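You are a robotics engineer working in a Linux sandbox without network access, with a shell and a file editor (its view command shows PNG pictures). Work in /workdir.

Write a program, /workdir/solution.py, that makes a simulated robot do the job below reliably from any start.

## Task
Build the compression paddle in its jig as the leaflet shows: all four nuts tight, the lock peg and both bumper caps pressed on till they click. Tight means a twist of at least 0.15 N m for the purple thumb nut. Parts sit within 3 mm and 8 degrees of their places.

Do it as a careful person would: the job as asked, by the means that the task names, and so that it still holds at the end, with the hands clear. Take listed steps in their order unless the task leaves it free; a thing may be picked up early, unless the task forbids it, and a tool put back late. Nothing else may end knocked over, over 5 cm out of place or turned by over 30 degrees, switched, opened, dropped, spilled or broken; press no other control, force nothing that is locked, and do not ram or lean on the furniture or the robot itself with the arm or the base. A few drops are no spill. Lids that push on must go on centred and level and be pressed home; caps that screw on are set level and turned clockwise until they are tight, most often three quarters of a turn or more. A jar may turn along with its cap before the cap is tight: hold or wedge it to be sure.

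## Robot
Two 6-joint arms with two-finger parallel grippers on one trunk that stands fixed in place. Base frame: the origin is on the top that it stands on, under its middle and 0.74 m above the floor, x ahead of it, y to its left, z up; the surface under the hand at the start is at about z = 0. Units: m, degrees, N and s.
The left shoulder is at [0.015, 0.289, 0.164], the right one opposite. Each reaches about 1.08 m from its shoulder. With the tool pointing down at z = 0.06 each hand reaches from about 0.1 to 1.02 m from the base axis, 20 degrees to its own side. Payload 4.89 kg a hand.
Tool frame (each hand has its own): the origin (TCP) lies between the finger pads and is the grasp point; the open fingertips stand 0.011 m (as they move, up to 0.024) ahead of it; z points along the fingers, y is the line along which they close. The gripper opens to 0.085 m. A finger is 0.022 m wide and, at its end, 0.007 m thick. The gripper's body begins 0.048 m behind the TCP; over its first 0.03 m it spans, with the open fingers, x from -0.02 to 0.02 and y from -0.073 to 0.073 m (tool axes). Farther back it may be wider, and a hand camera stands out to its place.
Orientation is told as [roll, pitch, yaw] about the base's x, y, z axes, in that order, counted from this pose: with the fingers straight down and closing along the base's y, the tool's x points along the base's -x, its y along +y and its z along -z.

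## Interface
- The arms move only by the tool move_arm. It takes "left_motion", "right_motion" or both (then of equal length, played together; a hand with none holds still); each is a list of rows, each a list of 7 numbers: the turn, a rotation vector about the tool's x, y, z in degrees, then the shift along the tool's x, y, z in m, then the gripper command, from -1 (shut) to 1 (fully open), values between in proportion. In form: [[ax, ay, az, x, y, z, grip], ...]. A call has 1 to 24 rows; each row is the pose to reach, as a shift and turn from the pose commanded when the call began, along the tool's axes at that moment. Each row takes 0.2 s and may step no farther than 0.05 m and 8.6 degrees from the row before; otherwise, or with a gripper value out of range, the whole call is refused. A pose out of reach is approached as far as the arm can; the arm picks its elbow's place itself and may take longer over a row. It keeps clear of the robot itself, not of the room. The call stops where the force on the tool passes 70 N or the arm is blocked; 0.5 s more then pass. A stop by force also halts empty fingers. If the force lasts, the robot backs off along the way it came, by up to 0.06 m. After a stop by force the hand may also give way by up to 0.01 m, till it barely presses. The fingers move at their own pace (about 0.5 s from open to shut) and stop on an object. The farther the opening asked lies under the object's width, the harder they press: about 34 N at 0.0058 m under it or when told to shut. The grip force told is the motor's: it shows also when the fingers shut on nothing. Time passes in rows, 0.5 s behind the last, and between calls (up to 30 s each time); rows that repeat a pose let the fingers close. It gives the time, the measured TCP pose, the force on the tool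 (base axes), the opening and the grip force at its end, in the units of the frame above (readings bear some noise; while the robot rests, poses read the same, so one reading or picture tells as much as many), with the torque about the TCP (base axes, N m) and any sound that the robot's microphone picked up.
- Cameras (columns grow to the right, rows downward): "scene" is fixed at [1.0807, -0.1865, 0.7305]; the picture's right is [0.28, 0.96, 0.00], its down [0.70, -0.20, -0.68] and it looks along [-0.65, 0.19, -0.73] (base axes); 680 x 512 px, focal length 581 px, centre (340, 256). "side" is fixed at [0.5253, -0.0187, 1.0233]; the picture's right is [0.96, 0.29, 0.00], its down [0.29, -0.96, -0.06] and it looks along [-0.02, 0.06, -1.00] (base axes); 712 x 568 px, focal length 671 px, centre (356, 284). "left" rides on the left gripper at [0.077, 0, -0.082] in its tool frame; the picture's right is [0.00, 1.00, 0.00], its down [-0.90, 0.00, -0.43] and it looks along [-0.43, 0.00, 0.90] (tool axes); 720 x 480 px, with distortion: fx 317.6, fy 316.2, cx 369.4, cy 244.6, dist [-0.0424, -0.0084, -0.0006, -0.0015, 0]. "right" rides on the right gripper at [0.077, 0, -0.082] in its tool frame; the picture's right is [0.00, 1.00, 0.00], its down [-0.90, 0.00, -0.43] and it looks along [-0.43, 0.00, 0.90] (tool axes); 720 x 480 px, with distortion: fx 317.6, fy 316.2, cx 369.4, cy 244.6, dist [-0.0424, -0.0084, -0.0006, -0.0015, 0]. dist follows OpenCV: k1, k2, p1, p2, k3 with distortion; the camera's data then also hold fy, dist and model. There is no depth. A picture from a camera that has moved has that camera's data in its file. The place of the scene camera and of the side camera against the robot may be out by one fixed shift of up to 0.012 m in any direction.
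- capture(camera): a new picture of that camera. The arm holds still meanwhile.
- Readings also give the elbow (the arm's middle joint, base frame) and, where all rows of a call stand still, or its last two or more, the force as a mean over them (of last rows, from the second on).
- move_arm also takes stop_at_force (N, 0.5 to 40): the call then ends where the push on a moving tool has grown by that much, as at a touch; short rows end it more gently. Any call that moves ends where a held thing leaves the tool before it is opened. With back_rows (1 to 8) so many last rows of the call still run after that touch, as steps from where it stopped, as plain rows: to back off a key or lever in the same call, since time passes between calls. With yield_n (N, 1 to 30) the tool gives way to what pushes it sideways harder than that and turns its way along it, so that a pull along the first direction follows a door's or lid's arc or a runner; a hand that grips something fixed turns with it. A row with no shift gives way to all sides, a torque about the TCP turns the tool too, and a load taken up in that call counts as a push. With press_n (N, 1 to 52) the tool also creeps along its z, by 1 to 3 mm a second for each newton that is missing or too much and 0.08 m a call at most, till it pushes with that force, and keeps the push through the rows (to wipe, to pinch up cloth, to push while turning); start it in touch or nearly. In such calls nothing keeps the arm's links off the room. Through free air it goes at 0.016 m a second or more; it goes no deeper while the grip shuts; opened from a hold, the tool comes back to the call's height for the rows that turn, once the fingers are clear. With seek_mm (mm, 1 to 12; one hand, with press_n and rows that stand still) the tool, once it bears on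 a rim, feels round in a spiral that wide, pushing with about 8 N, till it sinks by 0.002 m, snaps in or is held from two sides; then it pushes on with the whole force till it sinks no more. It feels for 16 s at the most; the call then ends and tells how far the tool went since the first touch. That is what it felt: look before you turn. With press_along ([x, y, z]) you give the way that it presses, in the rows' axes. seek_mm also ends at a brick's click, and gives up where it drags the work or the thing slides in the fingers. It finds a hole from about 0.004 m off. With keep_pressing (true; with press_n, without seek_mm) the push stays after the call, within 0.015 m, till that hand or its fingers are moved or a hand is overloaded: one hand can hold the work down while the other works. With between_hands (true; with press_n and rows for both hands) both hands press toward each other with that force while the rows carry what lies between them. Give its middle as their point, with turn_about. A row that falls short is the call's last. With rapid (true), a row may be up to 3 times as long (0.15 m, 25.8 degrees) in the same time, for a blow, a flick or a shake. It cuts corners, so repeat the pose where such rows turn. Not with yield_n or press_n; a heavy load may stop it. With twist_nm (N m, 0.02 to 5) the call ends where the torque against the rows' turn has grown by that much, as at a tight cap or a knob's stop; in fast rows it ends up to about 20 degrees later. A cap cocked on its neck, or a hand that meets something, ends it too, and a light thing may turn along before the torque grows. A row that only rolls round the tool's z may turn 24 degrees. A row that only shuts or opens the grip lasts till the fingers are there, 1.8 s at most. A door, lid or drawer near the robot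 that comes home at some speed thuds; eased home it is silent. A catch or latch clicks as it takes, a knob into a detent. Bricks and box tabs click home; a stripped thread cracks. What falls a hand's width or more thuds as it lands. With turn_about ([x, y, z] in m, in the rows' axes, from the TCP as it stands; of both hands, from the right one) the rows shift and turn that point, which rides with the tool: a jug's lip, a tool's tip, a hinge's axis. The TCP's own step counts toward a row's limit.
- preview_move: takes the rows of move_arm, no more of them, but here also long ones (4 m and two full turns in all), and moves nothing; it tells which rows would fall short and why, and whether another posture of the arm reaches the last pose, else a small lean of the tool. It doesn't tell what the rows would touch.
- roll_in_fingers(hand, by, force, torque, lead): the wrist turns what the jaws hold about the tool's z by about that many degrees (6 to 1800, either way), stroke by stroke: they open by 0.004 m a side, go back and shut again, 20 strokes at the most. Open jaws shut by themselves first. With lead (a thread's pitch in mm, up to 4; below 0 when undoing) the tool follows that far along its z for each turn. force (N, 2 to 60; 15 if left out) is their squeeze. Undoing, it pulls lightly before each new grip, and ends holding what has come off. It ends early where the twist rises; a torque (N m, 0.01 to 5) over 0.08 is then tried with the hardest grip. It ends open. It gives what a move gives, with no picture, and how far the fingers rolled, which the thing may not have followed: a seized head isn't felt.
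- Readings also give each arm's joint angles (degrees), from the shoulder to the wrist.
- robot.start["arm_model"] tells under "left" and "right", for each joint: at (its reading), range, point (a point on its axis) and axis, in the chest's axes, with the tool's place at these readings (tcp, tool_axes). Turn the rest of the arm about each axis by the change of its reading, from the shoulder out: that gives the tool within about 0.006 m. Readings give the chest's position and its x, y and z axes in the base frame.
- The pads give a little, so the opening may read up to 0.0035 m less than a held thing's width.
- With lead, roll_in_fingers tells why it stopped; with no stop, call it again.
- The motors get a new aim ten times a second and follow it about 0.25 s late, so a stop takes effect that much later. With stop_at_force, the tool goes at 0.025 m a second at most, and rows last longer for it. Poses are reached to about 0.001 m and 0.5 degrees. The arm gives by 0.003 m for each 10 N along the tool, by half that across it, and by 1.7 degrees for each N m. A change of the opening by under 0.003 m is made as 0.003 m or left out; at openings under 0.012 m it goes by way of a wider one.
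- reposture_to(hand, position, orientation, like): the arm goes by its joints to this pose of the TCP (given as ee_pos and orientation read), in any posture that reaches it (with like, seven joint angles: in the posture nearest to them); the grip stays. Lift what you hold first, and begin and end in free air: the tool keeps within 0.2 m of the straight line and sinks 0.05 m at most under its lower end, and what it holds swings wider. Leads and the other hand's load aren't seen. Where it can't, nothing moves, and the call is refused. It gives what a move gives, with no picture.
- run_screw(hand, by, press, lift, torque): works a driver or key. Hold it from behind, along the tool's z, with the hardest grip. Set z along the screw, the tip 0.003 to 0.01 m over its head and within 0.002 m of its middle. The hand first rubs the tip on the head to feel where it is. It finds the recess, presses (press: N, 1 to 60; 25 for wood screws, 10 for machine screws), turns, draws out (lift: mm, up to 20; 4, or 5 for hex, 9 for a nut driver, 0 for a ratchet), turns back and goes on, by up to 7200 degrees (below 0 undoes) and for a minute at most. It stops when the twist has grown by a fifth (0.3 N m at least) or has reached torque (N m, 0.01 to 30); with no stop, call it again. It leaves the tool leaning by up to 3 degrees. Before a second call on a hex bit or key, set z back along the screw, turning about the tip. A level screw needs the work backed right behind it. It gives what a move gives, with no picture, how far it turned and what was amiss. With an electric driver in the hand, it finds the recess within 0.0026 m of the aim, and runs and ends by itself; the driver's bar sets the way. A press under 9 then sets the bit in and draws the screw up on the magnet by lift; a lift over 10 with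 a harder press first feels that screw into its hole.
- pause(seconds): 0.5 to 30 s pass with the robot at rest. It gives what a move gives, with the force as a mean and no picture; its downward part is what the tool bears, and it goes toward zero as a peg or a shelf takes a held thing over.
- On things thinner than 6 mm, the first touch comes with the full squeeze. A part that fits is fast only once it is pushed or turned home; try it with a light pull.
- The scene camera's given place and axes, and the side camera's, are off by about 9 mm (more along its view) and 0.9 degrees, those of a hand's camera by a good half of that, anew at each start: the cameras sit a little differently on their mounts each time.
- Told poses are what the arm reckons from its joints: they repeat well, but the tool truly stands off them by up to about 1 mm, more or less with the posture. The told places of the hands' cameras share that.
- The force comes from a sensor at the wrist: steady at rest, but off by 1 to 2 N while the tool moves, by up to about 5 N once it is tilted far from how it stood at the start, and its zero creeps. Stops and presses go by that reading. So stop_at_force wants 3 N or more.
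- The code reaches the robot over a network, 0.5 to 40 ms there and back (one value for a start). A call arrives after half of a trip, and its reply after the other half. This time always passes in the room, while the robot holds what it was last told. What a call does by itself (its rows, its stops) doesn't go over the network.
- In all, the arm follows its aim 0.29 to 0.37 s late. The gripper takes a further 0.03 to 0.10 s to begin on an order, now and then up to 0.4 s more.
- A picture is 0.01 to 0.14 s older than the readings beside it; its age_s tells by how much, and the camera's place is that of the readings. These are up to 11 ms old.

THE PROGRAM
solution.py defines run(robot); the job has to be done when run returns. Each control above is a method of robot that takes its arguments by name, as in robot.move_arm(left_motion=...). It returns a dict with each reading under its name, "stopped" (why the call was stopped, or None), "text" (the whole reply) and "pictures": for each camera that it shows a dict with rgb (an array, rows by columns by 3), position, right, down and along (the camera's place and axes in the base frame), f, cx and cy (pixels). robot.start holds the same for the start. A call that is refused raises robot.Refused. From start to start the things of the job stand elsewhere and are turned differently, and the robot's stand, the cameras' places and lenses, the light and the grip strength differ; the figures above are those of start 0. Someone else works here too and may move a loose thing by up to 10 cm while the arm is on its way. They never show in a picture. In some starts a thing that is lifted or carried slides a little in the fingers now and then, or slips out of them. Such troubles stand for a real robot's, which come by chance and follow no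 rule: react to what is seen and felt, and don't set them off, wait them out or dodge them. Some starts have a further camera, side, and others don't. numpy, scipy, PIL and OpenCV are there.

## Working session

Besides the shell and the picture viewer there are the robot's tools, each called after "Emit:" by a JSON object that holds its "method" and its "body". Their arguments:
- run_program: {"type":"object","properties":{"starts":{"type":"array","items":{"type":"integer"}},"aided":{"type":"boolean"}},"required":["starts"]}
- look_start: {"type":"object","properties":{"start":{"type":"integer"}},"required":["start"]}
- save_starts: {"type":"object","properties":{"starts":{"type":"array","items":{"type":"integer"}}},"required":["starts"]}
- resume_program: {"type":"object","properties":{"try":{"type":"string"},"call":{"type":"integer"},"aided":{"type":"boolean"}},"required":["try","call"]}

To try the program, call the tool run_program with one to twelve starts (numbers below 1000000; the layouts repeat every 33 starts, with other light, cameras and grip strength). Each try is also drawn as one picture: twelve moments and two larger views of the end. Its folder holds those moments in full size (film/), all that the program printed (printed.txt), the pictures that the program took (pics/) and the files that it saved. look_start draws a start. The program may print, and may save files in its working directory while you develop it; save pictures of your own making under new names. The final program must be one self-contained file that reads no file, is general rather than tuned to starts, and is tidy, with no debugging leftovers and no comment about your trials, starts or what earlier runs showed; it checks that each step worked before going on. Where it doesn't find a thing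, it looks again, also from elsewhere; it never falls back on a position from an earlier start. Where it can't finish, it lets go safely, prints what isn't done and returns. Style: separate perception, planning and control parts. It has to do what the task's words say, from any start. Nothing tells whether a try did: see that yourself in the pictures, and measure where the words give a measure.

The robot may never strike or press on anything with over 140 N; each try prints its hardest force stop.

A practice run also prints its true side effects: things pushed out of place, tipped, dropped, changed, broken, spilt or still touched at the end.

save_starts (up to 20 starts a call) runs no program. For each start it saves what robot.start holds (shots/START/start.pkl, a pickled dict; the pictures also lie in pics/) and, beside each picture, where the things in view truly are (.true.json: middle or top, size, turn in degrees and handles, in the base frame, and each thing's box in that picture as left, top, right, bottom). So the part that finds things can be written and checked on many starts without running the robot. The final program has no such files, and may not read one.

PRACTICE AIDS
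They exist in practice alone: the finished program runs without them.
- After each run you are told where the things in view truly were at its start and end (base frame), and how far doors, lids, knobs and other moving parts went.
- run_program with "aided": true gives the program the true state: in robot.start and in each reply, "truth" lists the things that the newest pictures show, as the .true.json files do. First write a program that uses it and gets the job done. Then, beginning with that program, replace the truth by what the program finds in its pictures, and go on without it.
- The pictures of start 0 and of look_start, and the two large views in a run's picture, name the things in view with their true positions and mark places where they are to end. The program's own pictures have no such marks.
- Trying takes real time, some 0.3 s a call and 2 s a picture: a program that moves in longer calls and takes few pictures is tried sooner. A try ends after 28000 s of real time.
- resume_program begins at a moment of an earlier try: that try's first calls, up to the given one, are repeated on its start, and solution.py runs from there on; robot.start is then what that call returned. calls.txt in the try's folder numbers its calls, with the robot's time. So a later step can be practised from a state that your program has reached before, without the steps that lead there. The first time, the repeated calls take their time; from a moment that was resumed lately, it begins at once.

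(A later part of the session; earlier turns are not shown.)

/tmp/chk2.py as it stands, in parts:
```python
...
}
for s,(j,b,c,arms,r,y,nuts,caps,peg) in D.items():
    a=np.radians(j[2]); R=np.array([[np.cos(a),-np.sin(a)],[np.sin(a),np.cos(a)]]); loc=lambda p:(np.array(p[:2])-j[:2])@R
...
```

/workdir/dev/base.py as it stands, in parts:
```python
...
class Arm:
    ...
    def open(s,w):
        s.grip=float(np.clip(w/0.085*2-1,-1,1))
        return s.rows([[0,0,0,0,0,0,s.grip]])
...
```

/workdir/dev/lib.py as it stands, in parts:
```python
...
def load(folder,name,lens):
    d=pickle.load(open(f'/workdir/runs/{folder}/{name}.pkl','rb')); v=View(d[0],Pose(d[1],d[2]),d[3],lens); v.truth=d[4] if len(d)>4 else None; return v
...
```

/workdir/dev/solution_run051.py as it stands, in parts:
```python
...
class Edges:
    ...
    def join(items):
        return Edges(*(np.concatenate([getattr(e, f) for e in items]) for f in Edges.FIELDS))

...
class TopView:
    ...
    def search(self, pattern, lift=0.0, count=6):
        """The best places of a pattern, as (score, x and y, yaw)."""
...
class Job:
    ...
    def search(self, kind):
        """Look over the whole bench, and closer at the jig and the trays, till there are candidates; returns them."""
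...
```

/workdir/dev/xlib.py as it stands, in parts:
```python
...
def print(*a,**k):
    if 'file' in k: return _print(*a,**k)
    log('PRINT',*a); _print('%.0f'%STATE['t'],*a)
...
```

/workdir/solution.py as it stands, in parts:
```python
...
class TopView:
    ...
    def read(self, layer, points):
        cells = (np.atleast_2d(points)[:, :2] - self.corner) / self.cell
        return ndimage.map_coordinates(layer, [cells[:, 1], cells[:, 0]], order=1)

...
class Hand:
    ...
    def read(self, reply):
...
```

```bash
cd /workdir && cmp solution.py runs/057_start5016/solution.py && echo "solution.py is the tested file"
python3 - <<'EOF'
src=open('/tmp/chk2.py').read()
tail=src[src.index('for s,(j,b,c'):]
import numpy as np
D={
5016:[(386,-48,56),(339,-16,33,56),(421,-73,33,-124),[(358,-102,48,56),(426,-2,48,56)],(322,-41,39),(356,8,39),[(305,-66,57),(387,-122,57),(373,33,57),(455,-23,57)],[(482,-41,57),(414,-141,57)],(339,-17,53)],
5017:[(333,-72,-148),(364,-121,33,-148),(311,-36,33,-148),[(381,-34,48,-147),(278,-98,48,-148)],(389,-105,39),(339,-136,39),[(415,-89,57),(362,-5,57),(313,-152,57),(260,-68,57)],[(242,-41,57),(344,23,57)],(365,-121,54)],
5019:[(398,22,130),(355,-15,33,130),(432,47,33,130),[(365,71,48,130),(443,-19,48,129)],(374,-38,39),(335,8,39),[(316,30,57),(470,1,57),(393,-61,57),(393,93,57)],[(418,115,57),(496,23,57)],(355,-15,53)],
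5021:[(353,-57,135),(313,-98,33,135),(384,-27,33,135),[(402,-95,48,135),(318,-9,48,135)],(335,-119,39),(292,-76,39),[(356,-140,57),(426,-70,57),(271,-55,57),(341,15,57)],[(366,38,57),(450,-47,57)],(314,-98,53)],
5025:[(354,-57,135),(313,-96,33,135),(383,-26,33,135),[(400,-94,48,135),(317,-9,48,134)],(334,-117,39),(292,-75,39),[(355,-139,57),(341,16,57),(271,-54,57),(426,-69,57)],[(366,39,58),(448,-46,57)],(314,-97,54)],
5027:[(358,-19,-134),(400,-59,33,-134),(328,10,33,46),[(394,29,48,-133),(311,-58,48,-134)],(420,-38,39),(379,-81,39),[(441,-16,57),(286,-33,57),(358,-103,57),(369,53,57)],[(262,-12,57),(345,76,57)],(400,-59,53)],
5029:[(354,-57,135),(313,-96,33,135),(384,-27,33,135),[(401,-93,48,135),(317,-8,48,134)],(334,-118,39),(291,-75,39),[(356,-139,57),(342,16,57),(270,-54,57),(427,-69,57)],[(449,-45,57),(366,39,57)],(313,-97,53)],
5033:[(353,-56,135),(313,-95,33,135),(384,-25,33,135),[(402,-92,48,135),(316,-8,48,134)],(334,-117,39),(291,-74,39),[(355,-138,57),(426,-68,57),(270,-53,57),(342,18,57)],[(365,40,57),(450,-44,57)],(313,-95,53)],
5036:[(354,-56,135),(314,-97,33,135),(384,-26,33,135),[(401,-94,48,135),(317,-8,48,135)],(335,-119,39),(293,-76,39),[(356,-139,57),(426,-69,57),(271,-55,57),(341,16,57)],[(365,40,57),(449,-45,57)],(314,-97,53)],
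5038:[(354,-56,135),(313,-97,33,135),(384,-26,33,-45),[(402,-93,48,135),(316,-9,48,134)],(335,-118,39),(292,-75,39),[(356,-139,57),(427,-68,57),(271,-55,57),(341,16,57)],[(365,39,57),(450,-45,57)],(314,-97,54)],
5042:[(389,-21,135),(348,-61,33,135),(419,9,33,-45),[(436,-58,48,134),(352,26,48,135)],(369,-82,39),(327,-40,39),[(391,-103,57),(462,-33,57),(305,-19,57),(376,51,57)],[(400,74,57),(485,-10,57)],(348,-61,53)],
5045:[(322,-64,-46),(363,-24,33,134),(292,-94,33,-46),[(358,-113,48,-45),(275,-27,48,-45)],(342,-2,39),(384,-45,39),[(321,20,57),(250,-51,57),(404,-67,57),(334,-137,57)],[(310,-161,57),(228,-75,57)],(363,-24,53)],
}
exec(tail)
EOF
python3 - <<'EOF'
import glob,cv2,numpy as np
ims=[]
for s in (5016,5017,5019,5021,5025,5027,5029,5033,5036,5038,5042,5045):
    f=sorted(glob.glob(f'/workdir/runs/057_start{s}/pics/*_left.png'))[-1]
    im=cv2.imread(f)[20:400,130:610].copy(); cv2.putText(im,str(s),(5,22),0,0.7,(0,255,255),2); ims.append(im)
cv2.imwrite('/workdir/dev/final_ends.png',np.vstack([np.hstack(ims[i:i+4]) for i in (0,4,8)]))
EOF
awk '{printf "%s:%.1f:%s ", $1,$2-p,substr($4,1,1); p=$2} NR%20==0{print ""}' runs/057_start5025/calls.txt | tail -7
```

```text
solution.py is the tested file
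5016 block 0.3 cup 1.2 arm 0.9 red 0.0 yel 0.9 peg 0.9 nut 1.1 cap 1.6 | max angle 0 | worst 1.6
5017 block 1.0 cup 0.9 arm 1.3 red 0.7 yel 1.3 peg 1.9 nut 1.6 cap 1.7 | max angle 1 | worst 1.9
5019 block 0.8 cup 2.8 arm 2.0 red 0.5 yel 0.3 peg 0.8 nut 2.7 cap 2.2 | max angle 1 | worst 2.8
5021 block 0.8 cup 0.7 arm 1.9 red 1.2 yel 0.5 peg 1.5 nut 1.0 cap 2.1 | max angle 0 | worst 2.1
5025 block 1.5 cup 1.5 arm 1.9 red 1.8 yel 1.2 peg 0.4 nut 1.3 cap 2.2 | max angle 1 | worst 2.2
5027 block 1.1 cup 1.3 arm 1.2 red 1.0 yel 1.2 peg 1.1 nut 1.4 cap 2.7 | max angle 1 | worst 2.7
5029 block 1.5 cup 0.6 arm 1.3 red 1.0 yel 1.8 peg 0.8 nut 1.5 cap 1.4 | max angle 1 | worst 1.8
5033 block 1.3 cup 0.8 arm 1.4 red 0.5 yel 1.2 peg 1.3 nut 1.6 cap 1.1 | max angle 1 | worst 1.6
5036 block 0.8 cup 0.6 arm 1.4 red 1.5 yel 1.0 peg 0.8 nut 1.3 cap 1.2 | max angle 0 | worst 1.5
5038 block 1.0 cup 0.6 arm 1.4 red 0.5 yel 0.5 peg 0.8 nut 1.3 cap 1.2 | max angle 1 | worst 1.4
5042 block 0.8 cup 0.6 arm 0.9 red 1.0 yel 0.5 peg 0.8 nut 1.3 cap 1.2 | max angle 1 | worst 1.3
5045 block 0.4 cup 0.9 arm 0.8 red 0.8 yel 1.0 peg 0.4 nut 1.3 cap 2.7 | max angle 1 | worst 2.7
261:3.4:m 262:1.8:m 263:1.7:m 264:2.0:m 265:2.0:m 266:1.5:m 267:1.1:m 268:1.8:m 269:2.2:m 270:0.1:c 271:6.3:m 272:1.0:m 273:0.0:c 274:2.3:m 275:3.4:m 276:1.1:m 277:1.7:m 278:4.6:m 279:2.0:m 280:1.5:m 
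281:1.1:m 282:1.8:m 283:4.0:m 284:0.0:c 285:4.0:m 286:0.0:c 287:1.8:m 288:3.4:m 289:1.1:m 290:1.5:m 291:1.1:m 292:1.4:m 293:0.0:c 294:3.2:m 295:0.1:c 296:4.0:m 297:0.1:c 298:3.6:m 299:0.0:c 300:5.0:m 
301:0.1:c 302:4.6:m 303:0.1:c 304:4.0:m 305:0.0:c 306:1.7:m 307:3.3:m 308:1.8:m 309:1.8:m 310:3.9:m 311:0.0:c 312:1.6:m 313:1.9:m 314:1.1:m 315:1.7:m 316:1.2:m 317:1.7:m 318:2.0:m 319:1.7:m 320:1.8:m 
321:1.7:m 322:1.7:m 323:1.8:m 324:1.7:m 325:1.7:m 326:1.8:m 327:1.7:m 328:1.0:m 329:1.6:m 330:0.0:c 331:3.1:m 332:0.0:c 333:2.9:m 334:0.1:c 335:3.5:m 336:0.0:c 337:1.5:m 338:3.3:m 339:1.9:m 340:1.7:m 
341:2.2:m 342:0.1:c 343:1.6:m 344:2.4:m 345:1.1:m 346:1.8:m 347:1.1:m 348:2.6:m 349:1.8:m 350:1.8:m 351:1.7:m 352:1.7:m 353:1.8:m 354:1.1:m 355:1.6:m 356:0.1:c 357:3.2:m 358:0.0:c 359:7.1:m 360:0.1:c 
361:7.2:m 362:0.0:c 363:5.1:m 364:3.4:m 365:1.8:m 366:1.9:m 367:2.0:m 368:2.2:m 369:1.8:m 370:1.2:m 371:1.7:m 372:3.4:m 373:0.0:c 374:3.5:m 375:0.0:c 376:1.4:m 377:3.4:m 378:2.0:m 379:1.7:m 380:4.7:m 
381:0.0:c 382:2.4:m 383:2.3:m 384:1.2:m 385:1.7:m 386:1.6:m 387:0.0:c 388:3.3:m 389:0.0:c 390:2.4:m 
```

View /workdir/dev/final_ends.png

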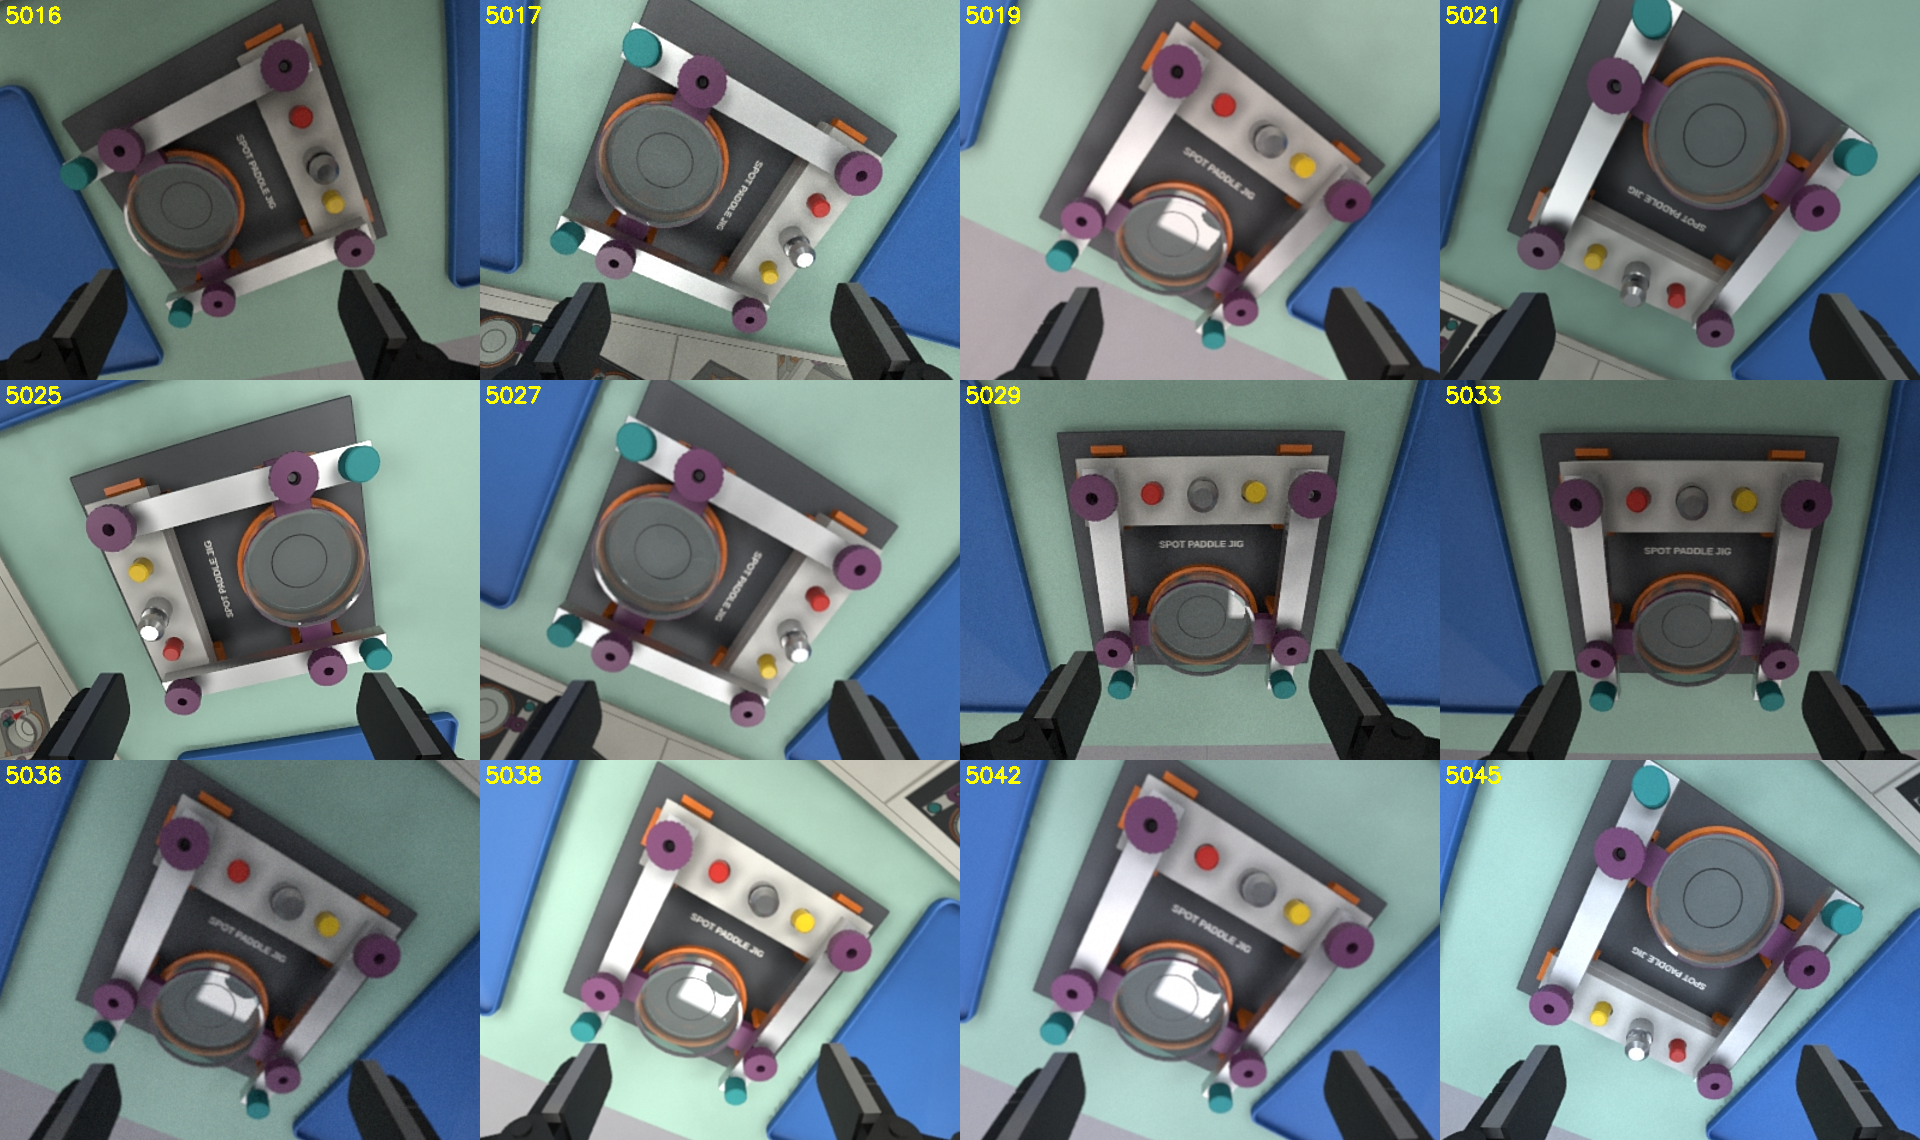

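```bash
cd /workdir && python3 - <<'EOF'
import json,glob
f=sorted(glob.glob('shots/*/**/*scene.true.json',recursive=True))[0]
d=json.load(open(f)); d=d if isinstance(d,list) else d.get('things',d)
print(f); print(json.dumps(d[:2])[:900])
EOF
grep -n "truth" dev/e3[01].py dev/e29.py | head; for s in 5019 5027 5045 5025; do tail -2 runs/057_start$s/calls.txt | tr '\n' ' '; echo; done
```

```text
shots/0/pics/000_scene.true.json
[{"name": "black paddle jig", "centre": [0.387, -0.049, 0.018], "size": [0.19, 0.186, 0.035], "yaw": 56.0, "tilt": 0, "foot_top_z": [0.0, 0.035], "box": [237, 189, 377, 289]}, {"name": "grey carrier block", "centre": [0.504, -0.26, 0.027], "size": [0.15, 0.04, 0.046], "yaw": 135.0, "tilt": 0, "foot_top_z": [0.004, 0.051], "box": [146, 266, 233, 356]}]
dev/e30.py:5:    d=np.array([b.jig.local(b.jig.p+o)[:2]*1000 for o in r]); T=STATE['truth']; s=''
dev/e30.py:9:    log('OFFSETS',*d,'jig',b.jig.p*1000,'truth',s)
dev/e30.py:24:    hand.look(); log('TUG truth',[(t['name'][-8:],t['centre'][2]) for t in STATE['truth'] if 'cap' in t['name'] or 'nut' in t['name']])
354 1280.2 s capture 355 1284.4 s move_arm 
350 1280.9 s capture 351 1284.0 s move_arm 
375 1290.2 s capture 376 1294.8 s move_arm 
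389 1376.0 s capture 390 1378.4 s move_arm 
```

```bash
cd /workdir && cat > solution.py <<'EOF'
def run(robot):
    print(" | ".join(l for l in robot.start["text"].split("\n") if not l.startswith(("right", "chest", "left_elbow"))))
EOF
```

```text
(no output)
```

Emit:
{"method": "resume_program", "body": {"try": "057_start5025", "call": 383}}

```text
start 5025: the program ran to its end; ended at 1368 s after 0 calls; force stops 1, the hardest at 70 N; side effects: sp bumper is still touched; picture: runs/058_start5025/film.png
truly, at the start (base frame, m): black paddle jig middle [0.354, -0.056, 0.018], turned 135.0 degrees; grey carrier block middle [0.497, -0.314, 0.027], turned 132.0 degrees; clear spot cup middle [0.118, 0.054, 0.027], turned 135.0 degrees; silver side arm middle [0.541, -0.255, 0.014], turned -138.0 degrees; red coding pin middle [0.482, 0.027, 0.012], turned 23.0 degrees; silver side arm middle [0.584, -0.216, 0.014], turned -138.0 degrees; yellow coding pin middle [0.444, 0.037, 0.012], turned -69.0 degrees; purple thumb nut middle [0.24, 0.082, 0.011], turned 135.0 degrees; purple thumb nut middle [0.129, 0.182, 0.011], turned 49.0 degrees; purple thumb nut middle [0.289, 0.13, 0.011], turned 135.0 degrees; purple thumb nut middle [0.218, 0.209, 0.011], turned -158.0 degrees; teal bumper cap middle [0.706, -0.209, 0.011], turned -173.0 degrees; teal bumper cap middle [0.583, -0.129, 0.011], turned -163.0 degrees; steel lock peg middle [0.277, 0.262, 0.009], turned 119.0 degrees; paddle leaflet middle [0.172, -0.255, 0.133], turned 135.0 degrees; paddle arm tray middle [0.57, -0.248, 0.006], turned 132.0 degrees
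truly, at the end (base frame, m): black paddle jig middle [0.354, -0.057, 0.018], turned 135.0 degrees; grey carrier block middle [0.313, -0.096, 0.033], turned 135.0 degrees; clear spot cup middle [0.383, -0.026, 0.033], turned 135.0 degrees; silver side arm middle [0.4, -0.094, 0.048], turned 135.0 degrees; red coding pin middle [0.334, -0.117, 0.039], turned -53.0 degrees; silver side arm middle [0.317, -0.009, 0.048], turned 134.0 degrees; yellow coding pin middle [0.292, -0.075, 0.039], turned -129.0 degrees; purple thumb nut middle [0.355, -0.139, 0.057], turned 103.0 degrees; purple thumb nut middle [0.341, 0.016, 0.057], turned 45.0 degrees; purple thumb nut middle [0.271, -0.054, 0.057], turned 103.0 degrees; purple thumb nut middle [0.426, -0.069, 0.057], turned -177.0 degrees; teal bumper cap middle [0.366, 0.039, 0.058], turned -174.0 degrees; teal bumper cap middle [0.448, -0.046, 0.057], turned 168.0 degrees; steel lock peg middle [0.314, -0.097, 0.054], turned 41.0 degrees; paddle cup tray middle [0.176, 0.111, 0.006], turned 135.0 degrees; paddle leaflet middle [0.172, -0.255, 0.133], turned 135.0 degrees
clock: 1368.2 | left_ee_pos: [0.3657, 0.0384, 0.0784] | left_orientation: [0.0, -0.1, 29.4] | left_force: [-0.1, -0.5, 2.5] | left_moment: [0.09, 0.02, 0.0] | left_grip_width: 0.0168 | left_grip_force: 31.8 | left_joint angles: [35.4, 10.6, 0.0, 121.3, 131.9, 90.1, 64.9] | left joints allow a turn about the tool's z of: [240.0, -110.0] | stops so far: 1, the hardest at 70 N | stopped in row 9 (left hand): the force on the tool changed by as much as was asked; the commanded pose now lies on the row's line, as far along as the tool got
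```

```bash
cd /workdir && cp dev/solution_run051.py solution.py && cmp solution.py runs/057_start5025/solution.py && echo "final restored"
```

```text
final restored
```

```bash
cd /workdir && grep -h -o -E "heard:[^|]*" runs/0*/log.txt | cut -c1-60 | sed -E 's/[0-9]+/N/g' | sort | uniq -c | sort -rn | head; echo; grep -n -E "Step\(|^CAP|^PEG|rest|leeway" src/d_parts.py src/f_bench.py | cut -c1-170 | head -30; echo; grep -B6 -A5 -E "heard:.*TOUCH" runs/04[1-9]*/log.txt | cut -c1-210 | head -70
```

```text
    166 heard: snap
      4 heard: snap stopped in row N (left hand): it sank and bears 

src/d_parts.py:120:CAP = round_kind("cap", "teal", 8.5, 14, (0, 12.8), two_ended=True)
src/d_parts.py:124:PEG_BORE = 4.1 * MM
src/d_parts.py:125:PEG = Kind("lock peg", "grey", Shape(
src/d_parts.py:132:DECKS = {JIG: JIG_FLOOR, CUP: 3.5 * MM, BLOCK: 28 * MM, ARM: 12 * MM}  # where a thing dropped on these comes to rest
src/f_bench.py:50:def resting(kind, xy, floor, yaw, tilt=0):
src/f_bench.py:70:    """A round part's ways to rest on this floor, each matched to its patch of colour."""
src/f_bench.py:74:        return blob.match(resting(kind, blob.at_height(floor + kind.radius), floor, yaw, tilt))
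src/f_bench.py:95:def fit_resting(part, views, reaches, screens):
src/f_bench.py:137:        """The height at which a small part would rest on this spot."""
src/f_bench.py:207:        fit = fit_resting(part, views, (4, 3, 2), self.screens_round(part))
src/f_bench.py:230:        return best_fit(fit_resting(Part(kind, resting(kind, xy, self.floor(xy), yaw + flip)), views, (8, 5, 3, 2),
src/f_bench.py:234:        """Find how a round part rests, and on which of the floors along the line of sight."""
src/f_bench.py:241:        by_edges = [fit_resting(Part(kind, fit.pose), views, (4, 3, 2), self.screens) for fit in fits]
```

```bash
cd /workdir && cat > solution.py <<'EOF'
def run(robot):
    print(" | ".join(l for l in robot.start["text"].split("\n") if not l.startswith(("right", "chest", "left_elbow"))))
EOF
```

```text
(no output)
```

Emit:
{"method": "resume_program", "body": {"try": "057_start5025", "call": 384}}

```text
start 5025: the program ran to its end; ended at 1369 s after 0 calls; force stops 0; side effects: none; picture: runs/059_start5025/film.png
truly, at the start (base frame, m): black paddle jig middle [0.354, -0.056, 0.018], turned 135.0 degrees; grey carrier block middle [0.497, -0.314, 0.027], turned 132.0 degrees; clear spot cup middle [0.118, 0.054, 0.027], turned 135.0 degrees; silver side arm middle [0.541, -0.255, 0.014], turned -138.0 degrees; red coding pin middle [0.482, 0.027, 0.012], turned 23.0 degrees; silver side arm middle [0.584, -0.216, 0.014], turned -138.0 degrees; yellow coding pin middle [0.444, 0.037, 0.012], turned -69.0 degrees; purple thumb nut middle [0.24, 0.082, 0.011], turned 135.0 degrees; purple thumb nut middle [0.129, 0.182, 0.011], turned 49.0 degrees; purple thumb nut middle [0.289, 0.13, 0.011], turned 135.0 degrees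; purple thumb nut middle [0.218, 0.209, 0.011], turned -158.0 degrees; teal bumper cap middle [0.706, -0.209, 0.011], turned -173.0 degrees; teal bumper cap middle [0.583, -0.129, 0.011], turned -163.0 degrees; steel lock peg middle [0.277, 0.262, 0.009], turned 119.0 degrees; paddle leaflet middle [0.172, -0.255, 0.133], turned 135.0 degrees; paddle arm tray middle [0.57, -0.248, 0.006], turned 132.0 degrees
truly, at the end (base frame, m): black paddle jig middle [0.354, -0.057, 0.018], turned 135.0 degrees; grey carrier block middle [0.313, -0.096, 0.033], turned 135.0 degrees; clear spot cup middle [0.383, -0.026, 0.033], turned 135.0 degrees; silver side arm middle [0.4, -0.094, 0.048], turned 135.0 degrees; red coding pin middle [0.334, -0.117, 0.039], turned -53.0 degrees; silver side arm middle [0.317, -0.009, 0.048], turned 134.0 degrees; yellow coding pin middle [0.292, -0.075, 0.039], turned -129.0 degrees; purple thumb nut middle [0.355, -0.139, 0.057], turned 103.0 degrees; purple thumb nut middle [0.341, 0.016, 0.057], turned 45.0 degrees; purple thumb nut middle [0.271, -0.054, 0.057], turned 103.0 degrees; purple thumb nut middle [0.426, -0.069, 0.057], turned -177.0 degrees; teal bumper cap middle [0.366, 0.039, 0.058], turned -174.0 degrees; teal bumper cap middle [0.448, -0.046, 0.057], turned 168.0 degrees; steel lock peg middle [0.314, -0.097, 0.054], turned 41.0 degrees; paddle cup tray middle [0.176, 0.111, 0.006], turned 135.0 degrees; paddle leaflet middle [0.172, -0.255, 0.133], turned 135.0 degrees
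clock: 1369.4 | left_ee_pos: [0.3657, 0.0384, 0.0783] | left_orientation: [0.0, -0.1, 29.4] | left_force: [-0.4, -0.3, 0.5] | left_mean force: [-0.1, -0.37, 0.98] | left_moment: [0.07, -0.05, 0.01] | left_grip_width: 0.0291 | left_grip_force: 0.0 | left_joint angles: [35.4, 10.6, 0.0, 121.3, 131.9, 90.1, 64.9] | left joints allow a turn about the tool's z of: [240.0, -110.0] | heard: snap | stops so far: 1, the hardest at 70 N
```

```bash
cd /workdir && cp dev/solution_run051.py solution.py && cmp solution.py runs/057_start5025/solution.py && echo "final restored"
```

```text
final restored
```

```bash
cd /workdir && cat > solution.py <<'EOF'
def run(robot):
    print(" | ".join(l for l in robot.start["text"].split("\n") if not l.startswith(("right", "chest", "left_elbow"))))
EOF
```

```text
(no output)
```

Emit:
{"method": "resume_program", "body": {"try": "057_start5025", "call": 327}}

```text
start 5025: the program ran to its end; ended at 1260 s after 0 calls; force stops 0; side effects: sp peg is still touched; picture: runs/060_start5025/film.png
truly, at the start (base frame, m): black paddle jig middle [0.354, -0.056, 0.018], turned 135.0 degrees; grey carrier block middle [0.497, -0.314, 0.027], turned 132.0 degrees; clear spot cup middle [0.118, 0.054, 0.027], turned 135.0 degrees; silver side arm middle [0.541, -0.255, 0.014], turned -138.0 degrees; red coding pin middle [0.482, 0.027, 0.012], turned 23.0 degrees; silver side arm middle [0.584, -0.216, 0.014], turned -138.0 degrees; yellow coding pin middle [0.444, 0.037, 0.012], turned -69.0 degrees; purple thumb nut middle [0.24, 0.082, 0.011], turned 135.0 degrees; purple thumb nut middle [0.129, 0.182, 0.011], turned 49.0 degrees; purple thumb nut middle [0.289, 0.13, 0.011], turned 135.0 degrees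; purple thumb nut middle [0.218, 0.209, 0.011], turned -158.0 degrees; teal bumper cap middle [0.706, -0.209, 0.011], turned -173.0 degrees; teal bumper cap middle [0.583, -0.129, 0.011], turned -163.0 degrees; steel lock peg middle [0.277, 0.262, 0.009], turned 119.0 degrees; paddle leaflet middle [0.172, -0.255, 0.133], turned 135.0 degrees; paddle arm tray middle [0.57, -0.248, 0.006], turned 132.0 degrees
truly, at the end (base frame, m): black paddle jig middle [0.354, -0.057, 0.018], turned 135.0 degrees; grey carrier block middle [0.314, -0.097, 0.033], turned 135.0 degrees; clear spot cup middle [0.384, -0.026, 0.033], turned 135.0 degrees; silver side arm middle [0.401, -0.094, 0.048], turned 135.0 degrees; red coding pin middle [0.335, -0.117, 0.039], turned -52.0 degrees; silver side arm middle [0.317, -0.009, 0.048], turned 135.0 degrees; yellow coding pin middle [0.293, -0.075, 0.039], turned -129.0 degrees; purple thumb nut middle [0.356, -0.139, 0.057], turned 103.0 degrees; purple thumb nut middle [0.341, 0.016, 0.057], turned 45.0 degrees; purple thumb nut middle [0.271, -0.054, 0.057], turned 103.0 degrees; purple thumb nut middle [0.426, -0.069, 0.057], turned -177.0 degrees; teal bumper cap middle [0.706, -0.209, 0.011], turned -173.0 degrees; teal bumper cap middle [0.583, -0.129, 0.011], turned -163.0 degrees; steel lock peg middle [0.315, -0.098, 0.055], turned 42.0 degrees; paddle leaflet middle [0.172, -0.255, 0.133], turned 135.0 degrees; paddle cup tray middle [0.176, 0.111, 0.006], turned 135.0 degrees
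clock: 1259.6 | left_ee_pos: [0.3146, -0.0987, 0.0941] | left_orientation: [-0.3, -0.4, -30.4] | left_force: [-4.4, 3.1, 48.1] | left_mean force: [-4.53, 3.3, 48.36] | left_moment: [0.19, 0.16, 0.0] | left_grip_width: 0.0 | left_grip_force: 22.1 | left_joint angles: [50.4, 19.5, 0.0, 106.3, 126.3, 89.8, 20.0] | left joints allow a turn about the tool's z of: [190.0, -150.0]
```

```bash
cd /workdir && cp dev/solution_run051.py solution.py && cmp solution.py runs/057_start5025/solution.py && cmp solution.py runs/051_start4033/solution.py && python3 -m py_compile solution.py && echo "final restored"; wc -l solution.py; cat runs/051_*/printed.txt runs/057_*/printed.txt | sort | uniq -c
```

```text
final restored
2129 solution.py
     24 The paddle is built.
      1 block: the part left the fingers
      3 cup: the part does not go in
      1 cup: the part left the fingers
      1 left arm: the fingers missed the part
      1 left nut on the cup: the fingers missed the part
      1 lock peg: the fingers missed the part
      2 lock peg: the part left the fingers
```

```bash
cd /workdir && cat > solution.py <<'EOF'
def run(robot):
    print(" | ".join(l for l in robot.start["text"].split("\n") if not l.startswith(("right", "chest", "left_elbow"))))
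EOF
```

```text
(no output)
```

Emit:
{"method": "resume_program", "body": {"try": "057_start5025", "call": 328}}

```text
start 5025: the program ran to its end; ended at 1261 s after 0 calls; force stops 1, the hardest at 70 N; side effects: sp peg is still touched; picture: runs/061_start5025/film.png
truly, at the start (base frame, m): black paddle jig middle [0.354, -0.056, 0.018], turned 135.0 degrees; grey carrier block middle [0.497, -0.314, 0.027], turned 132.0 degrees; clear spot cup middle [0.118, 0.054, 0.027], turned 135.0 degrees; silver side arm middle [0.541, -0.255, 0.014], turned -138.0 degrees; red coding pin middle [0.482, 0.027, 0.012], turned 23.0 degrees; silver side arm middle [0.584, -0.216, 0.014], turned -138.0 degrees; yellow coding pin middle [0.444, 0.037, 0.012], turned -69.0 degrees; purple thumb nut middle [0.24, 0.082, 0.011], turned 135.0 degrees; purple thumb nut middle [0.129, 0.182, 0.011], turned 49.0 degrees; purple thumb nut middle [0.289, 0.13, 0.011], turned 135.0 degrees; purple thumb nut middle [0.218, 0.209, 0.011], turned -158.0 degrees; teal bumper cap middle [0.706, -0.209, 0.011], turned -173.0 degrees; teal bumper cap middle [0.583, -0.129, 0.011], turned -163.0 degrees; steel lock peg middle [0.277, 0.262, 0.009], turned 119.0 degrees; paddle leaflet middle [0.172, -0.255, 0.133], turned 135.0 degrees; paddle arm tray middle [0.57, -0.248, 0.006], turned 132.0 degrees
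truly, at the end (base frame, m): black paddle jig middle [0.354, -0.057, 0.018], turned 135.0 degrees; grey carrier block middle [0.314, -0.097, 0.033], turned 135.0 degrees; clear spot cup middle [0.384, -0.026, 0.033], turned 135.0 degrees; silver side arm middle [0.401, -0.094, 0.048], turned 135.0 degrees; red coding pin middle [0.335, -0.117, 0.039], turned -52.0 degrees; silver side arm middle [0.317, -0.009, 0.048], turned 135.0 degrees; yellow coding pin middle [0.293, -0.075, 0.039], turned -129.0 degrees; purple thumb nut middle [0.356, -0.139, 0.057], turned 103.0 degrees; purple thumb nut middle [0.341, 0.016, 0.057], turned 45.0 degrees; purple thumb nut middle [0.271, -0.054, 0.057], turned 103.0 degrees; purple thumb nut middle [0.426, -0.069, 0.057], turned -177.0 degrees; teal bumper cap middle [0.706, -0.209, 0.011], turned -173.0 degrees; teal bumper cap middle [0.583, -0.129, 0.011], turned -163.0 degrees; steel lock peg middle [0.315, -0.097, 0.054], turned 42.0 degrees; paddle leaflet middle [0.172, -0.255, 0.133], turned 135.0 degrees; paddle cup tray middle [0.176, 0.111, 0.006], turned 135.0 degrees
clock: 1260.6 | left_ee_pos: [0.3135, -0.0971, 0.093] | left_orientation: [-0.2, 0.0, -30.3] | left_force: [-1.1, 0.8, 2.6] | left_moment: [0.15, 0.04, 0.01] | left_grip_width: 0.0 | left_grip_force: 22.0 | left_joint angles: [50.3, 19.5, 0.0, 106.4, 125.9, 89.8, 20.0] | left joints allow a turn about the tool's z of: [190.0, -150.0] | heard: snap | stops so far: 1, the hardest at 70 N | stopped in row 3 (left hand): the force on the tool passed its limit at 70 N (the readings are from after the stop); the commanded pose is now the measured one
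```

```bash
cd /workdir && cp dev/solution_run051.py solution.py && cmp solution.py runs/057_start5025/solution.py && echo "final restored"; python3 - <<'EOF'
import glob,re,collections
c=collections.Counter()
for f in sorted(glob.glob('runs/0[2-4]*/log.txt')):
    step=None; last=None
    for l in open(f):
        m=re.search(r'STEP (.*?) loose',l)
        if m: step=m.group(1)
        m=re.search(r'  press (\d+) .* clicks (\d+)',l)
        if m and int(m.group(2))>0: c[('peg' if 'peg' in step else 'cap',int(m.group(1)))]+=1
        if 'does not click' in l: c[('peg' if 'peg' in step else 'cap',99)]+=1
for k in sorted(c): print(k,c[k])
EOF
```

```text
final restoredTraceback (most recent call last):
  File "<stdin>", line 9, in <module>
TypeError: argument of type 'NoneType' is not iterable
```

```bash
cd /workdir; python3 - <<'EOF'
import glob,re,collections
c=collections.Counter()
for f in sorted(glob.glob('runs/0[34]*/log.txt')):
    step=''
    for l in open(f):
        m=re.search(r'STEP (.*?) loose',l)
        if m: step=m.group(1)
        if not step: continue
        m=re.search(r'  press (\d+) .* clicks (\d+)',l)
        if m and int(m.group(2))>0: c[('peg' if 'peg' in step else 'cap',int(m.group(1)))]+=1
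        if 'does not click' in l: c[('peg' if 'peg' in step else 'cap',99)]+=1; print(f,l.strip())
print(sorted(c.items()))
EOF
grep -l "does not click" runs/0[2-6]*/printed.txt; cmp solution.py runs/057_start5045/solution.py && cat src/*.py | cmp - solution.py && echo "solution.py = tested final"; grep -n -i -E "truth|pickle|imwrite|[^_a-z]open\(|start [0-9]|run [0-9]" solution.py | head
```

```text
runs/049_start3021/log.txt 1158.4 PRINT lock peg: the part does not click
[(('cap', 15), 3), (('cap', 20), 11), (('cap', 25), 14), (('cap', 30), 4), (('cap', 35), 1), (('peg', 15), 1), (('peg', 20), 7), (('peg', 25), 8), (('peg', 30), 2), (('peg', 99), 1)]
runs/027_start1000/printed.txt
runs/049_start3021/printed.txt
solution.py = tested final
```

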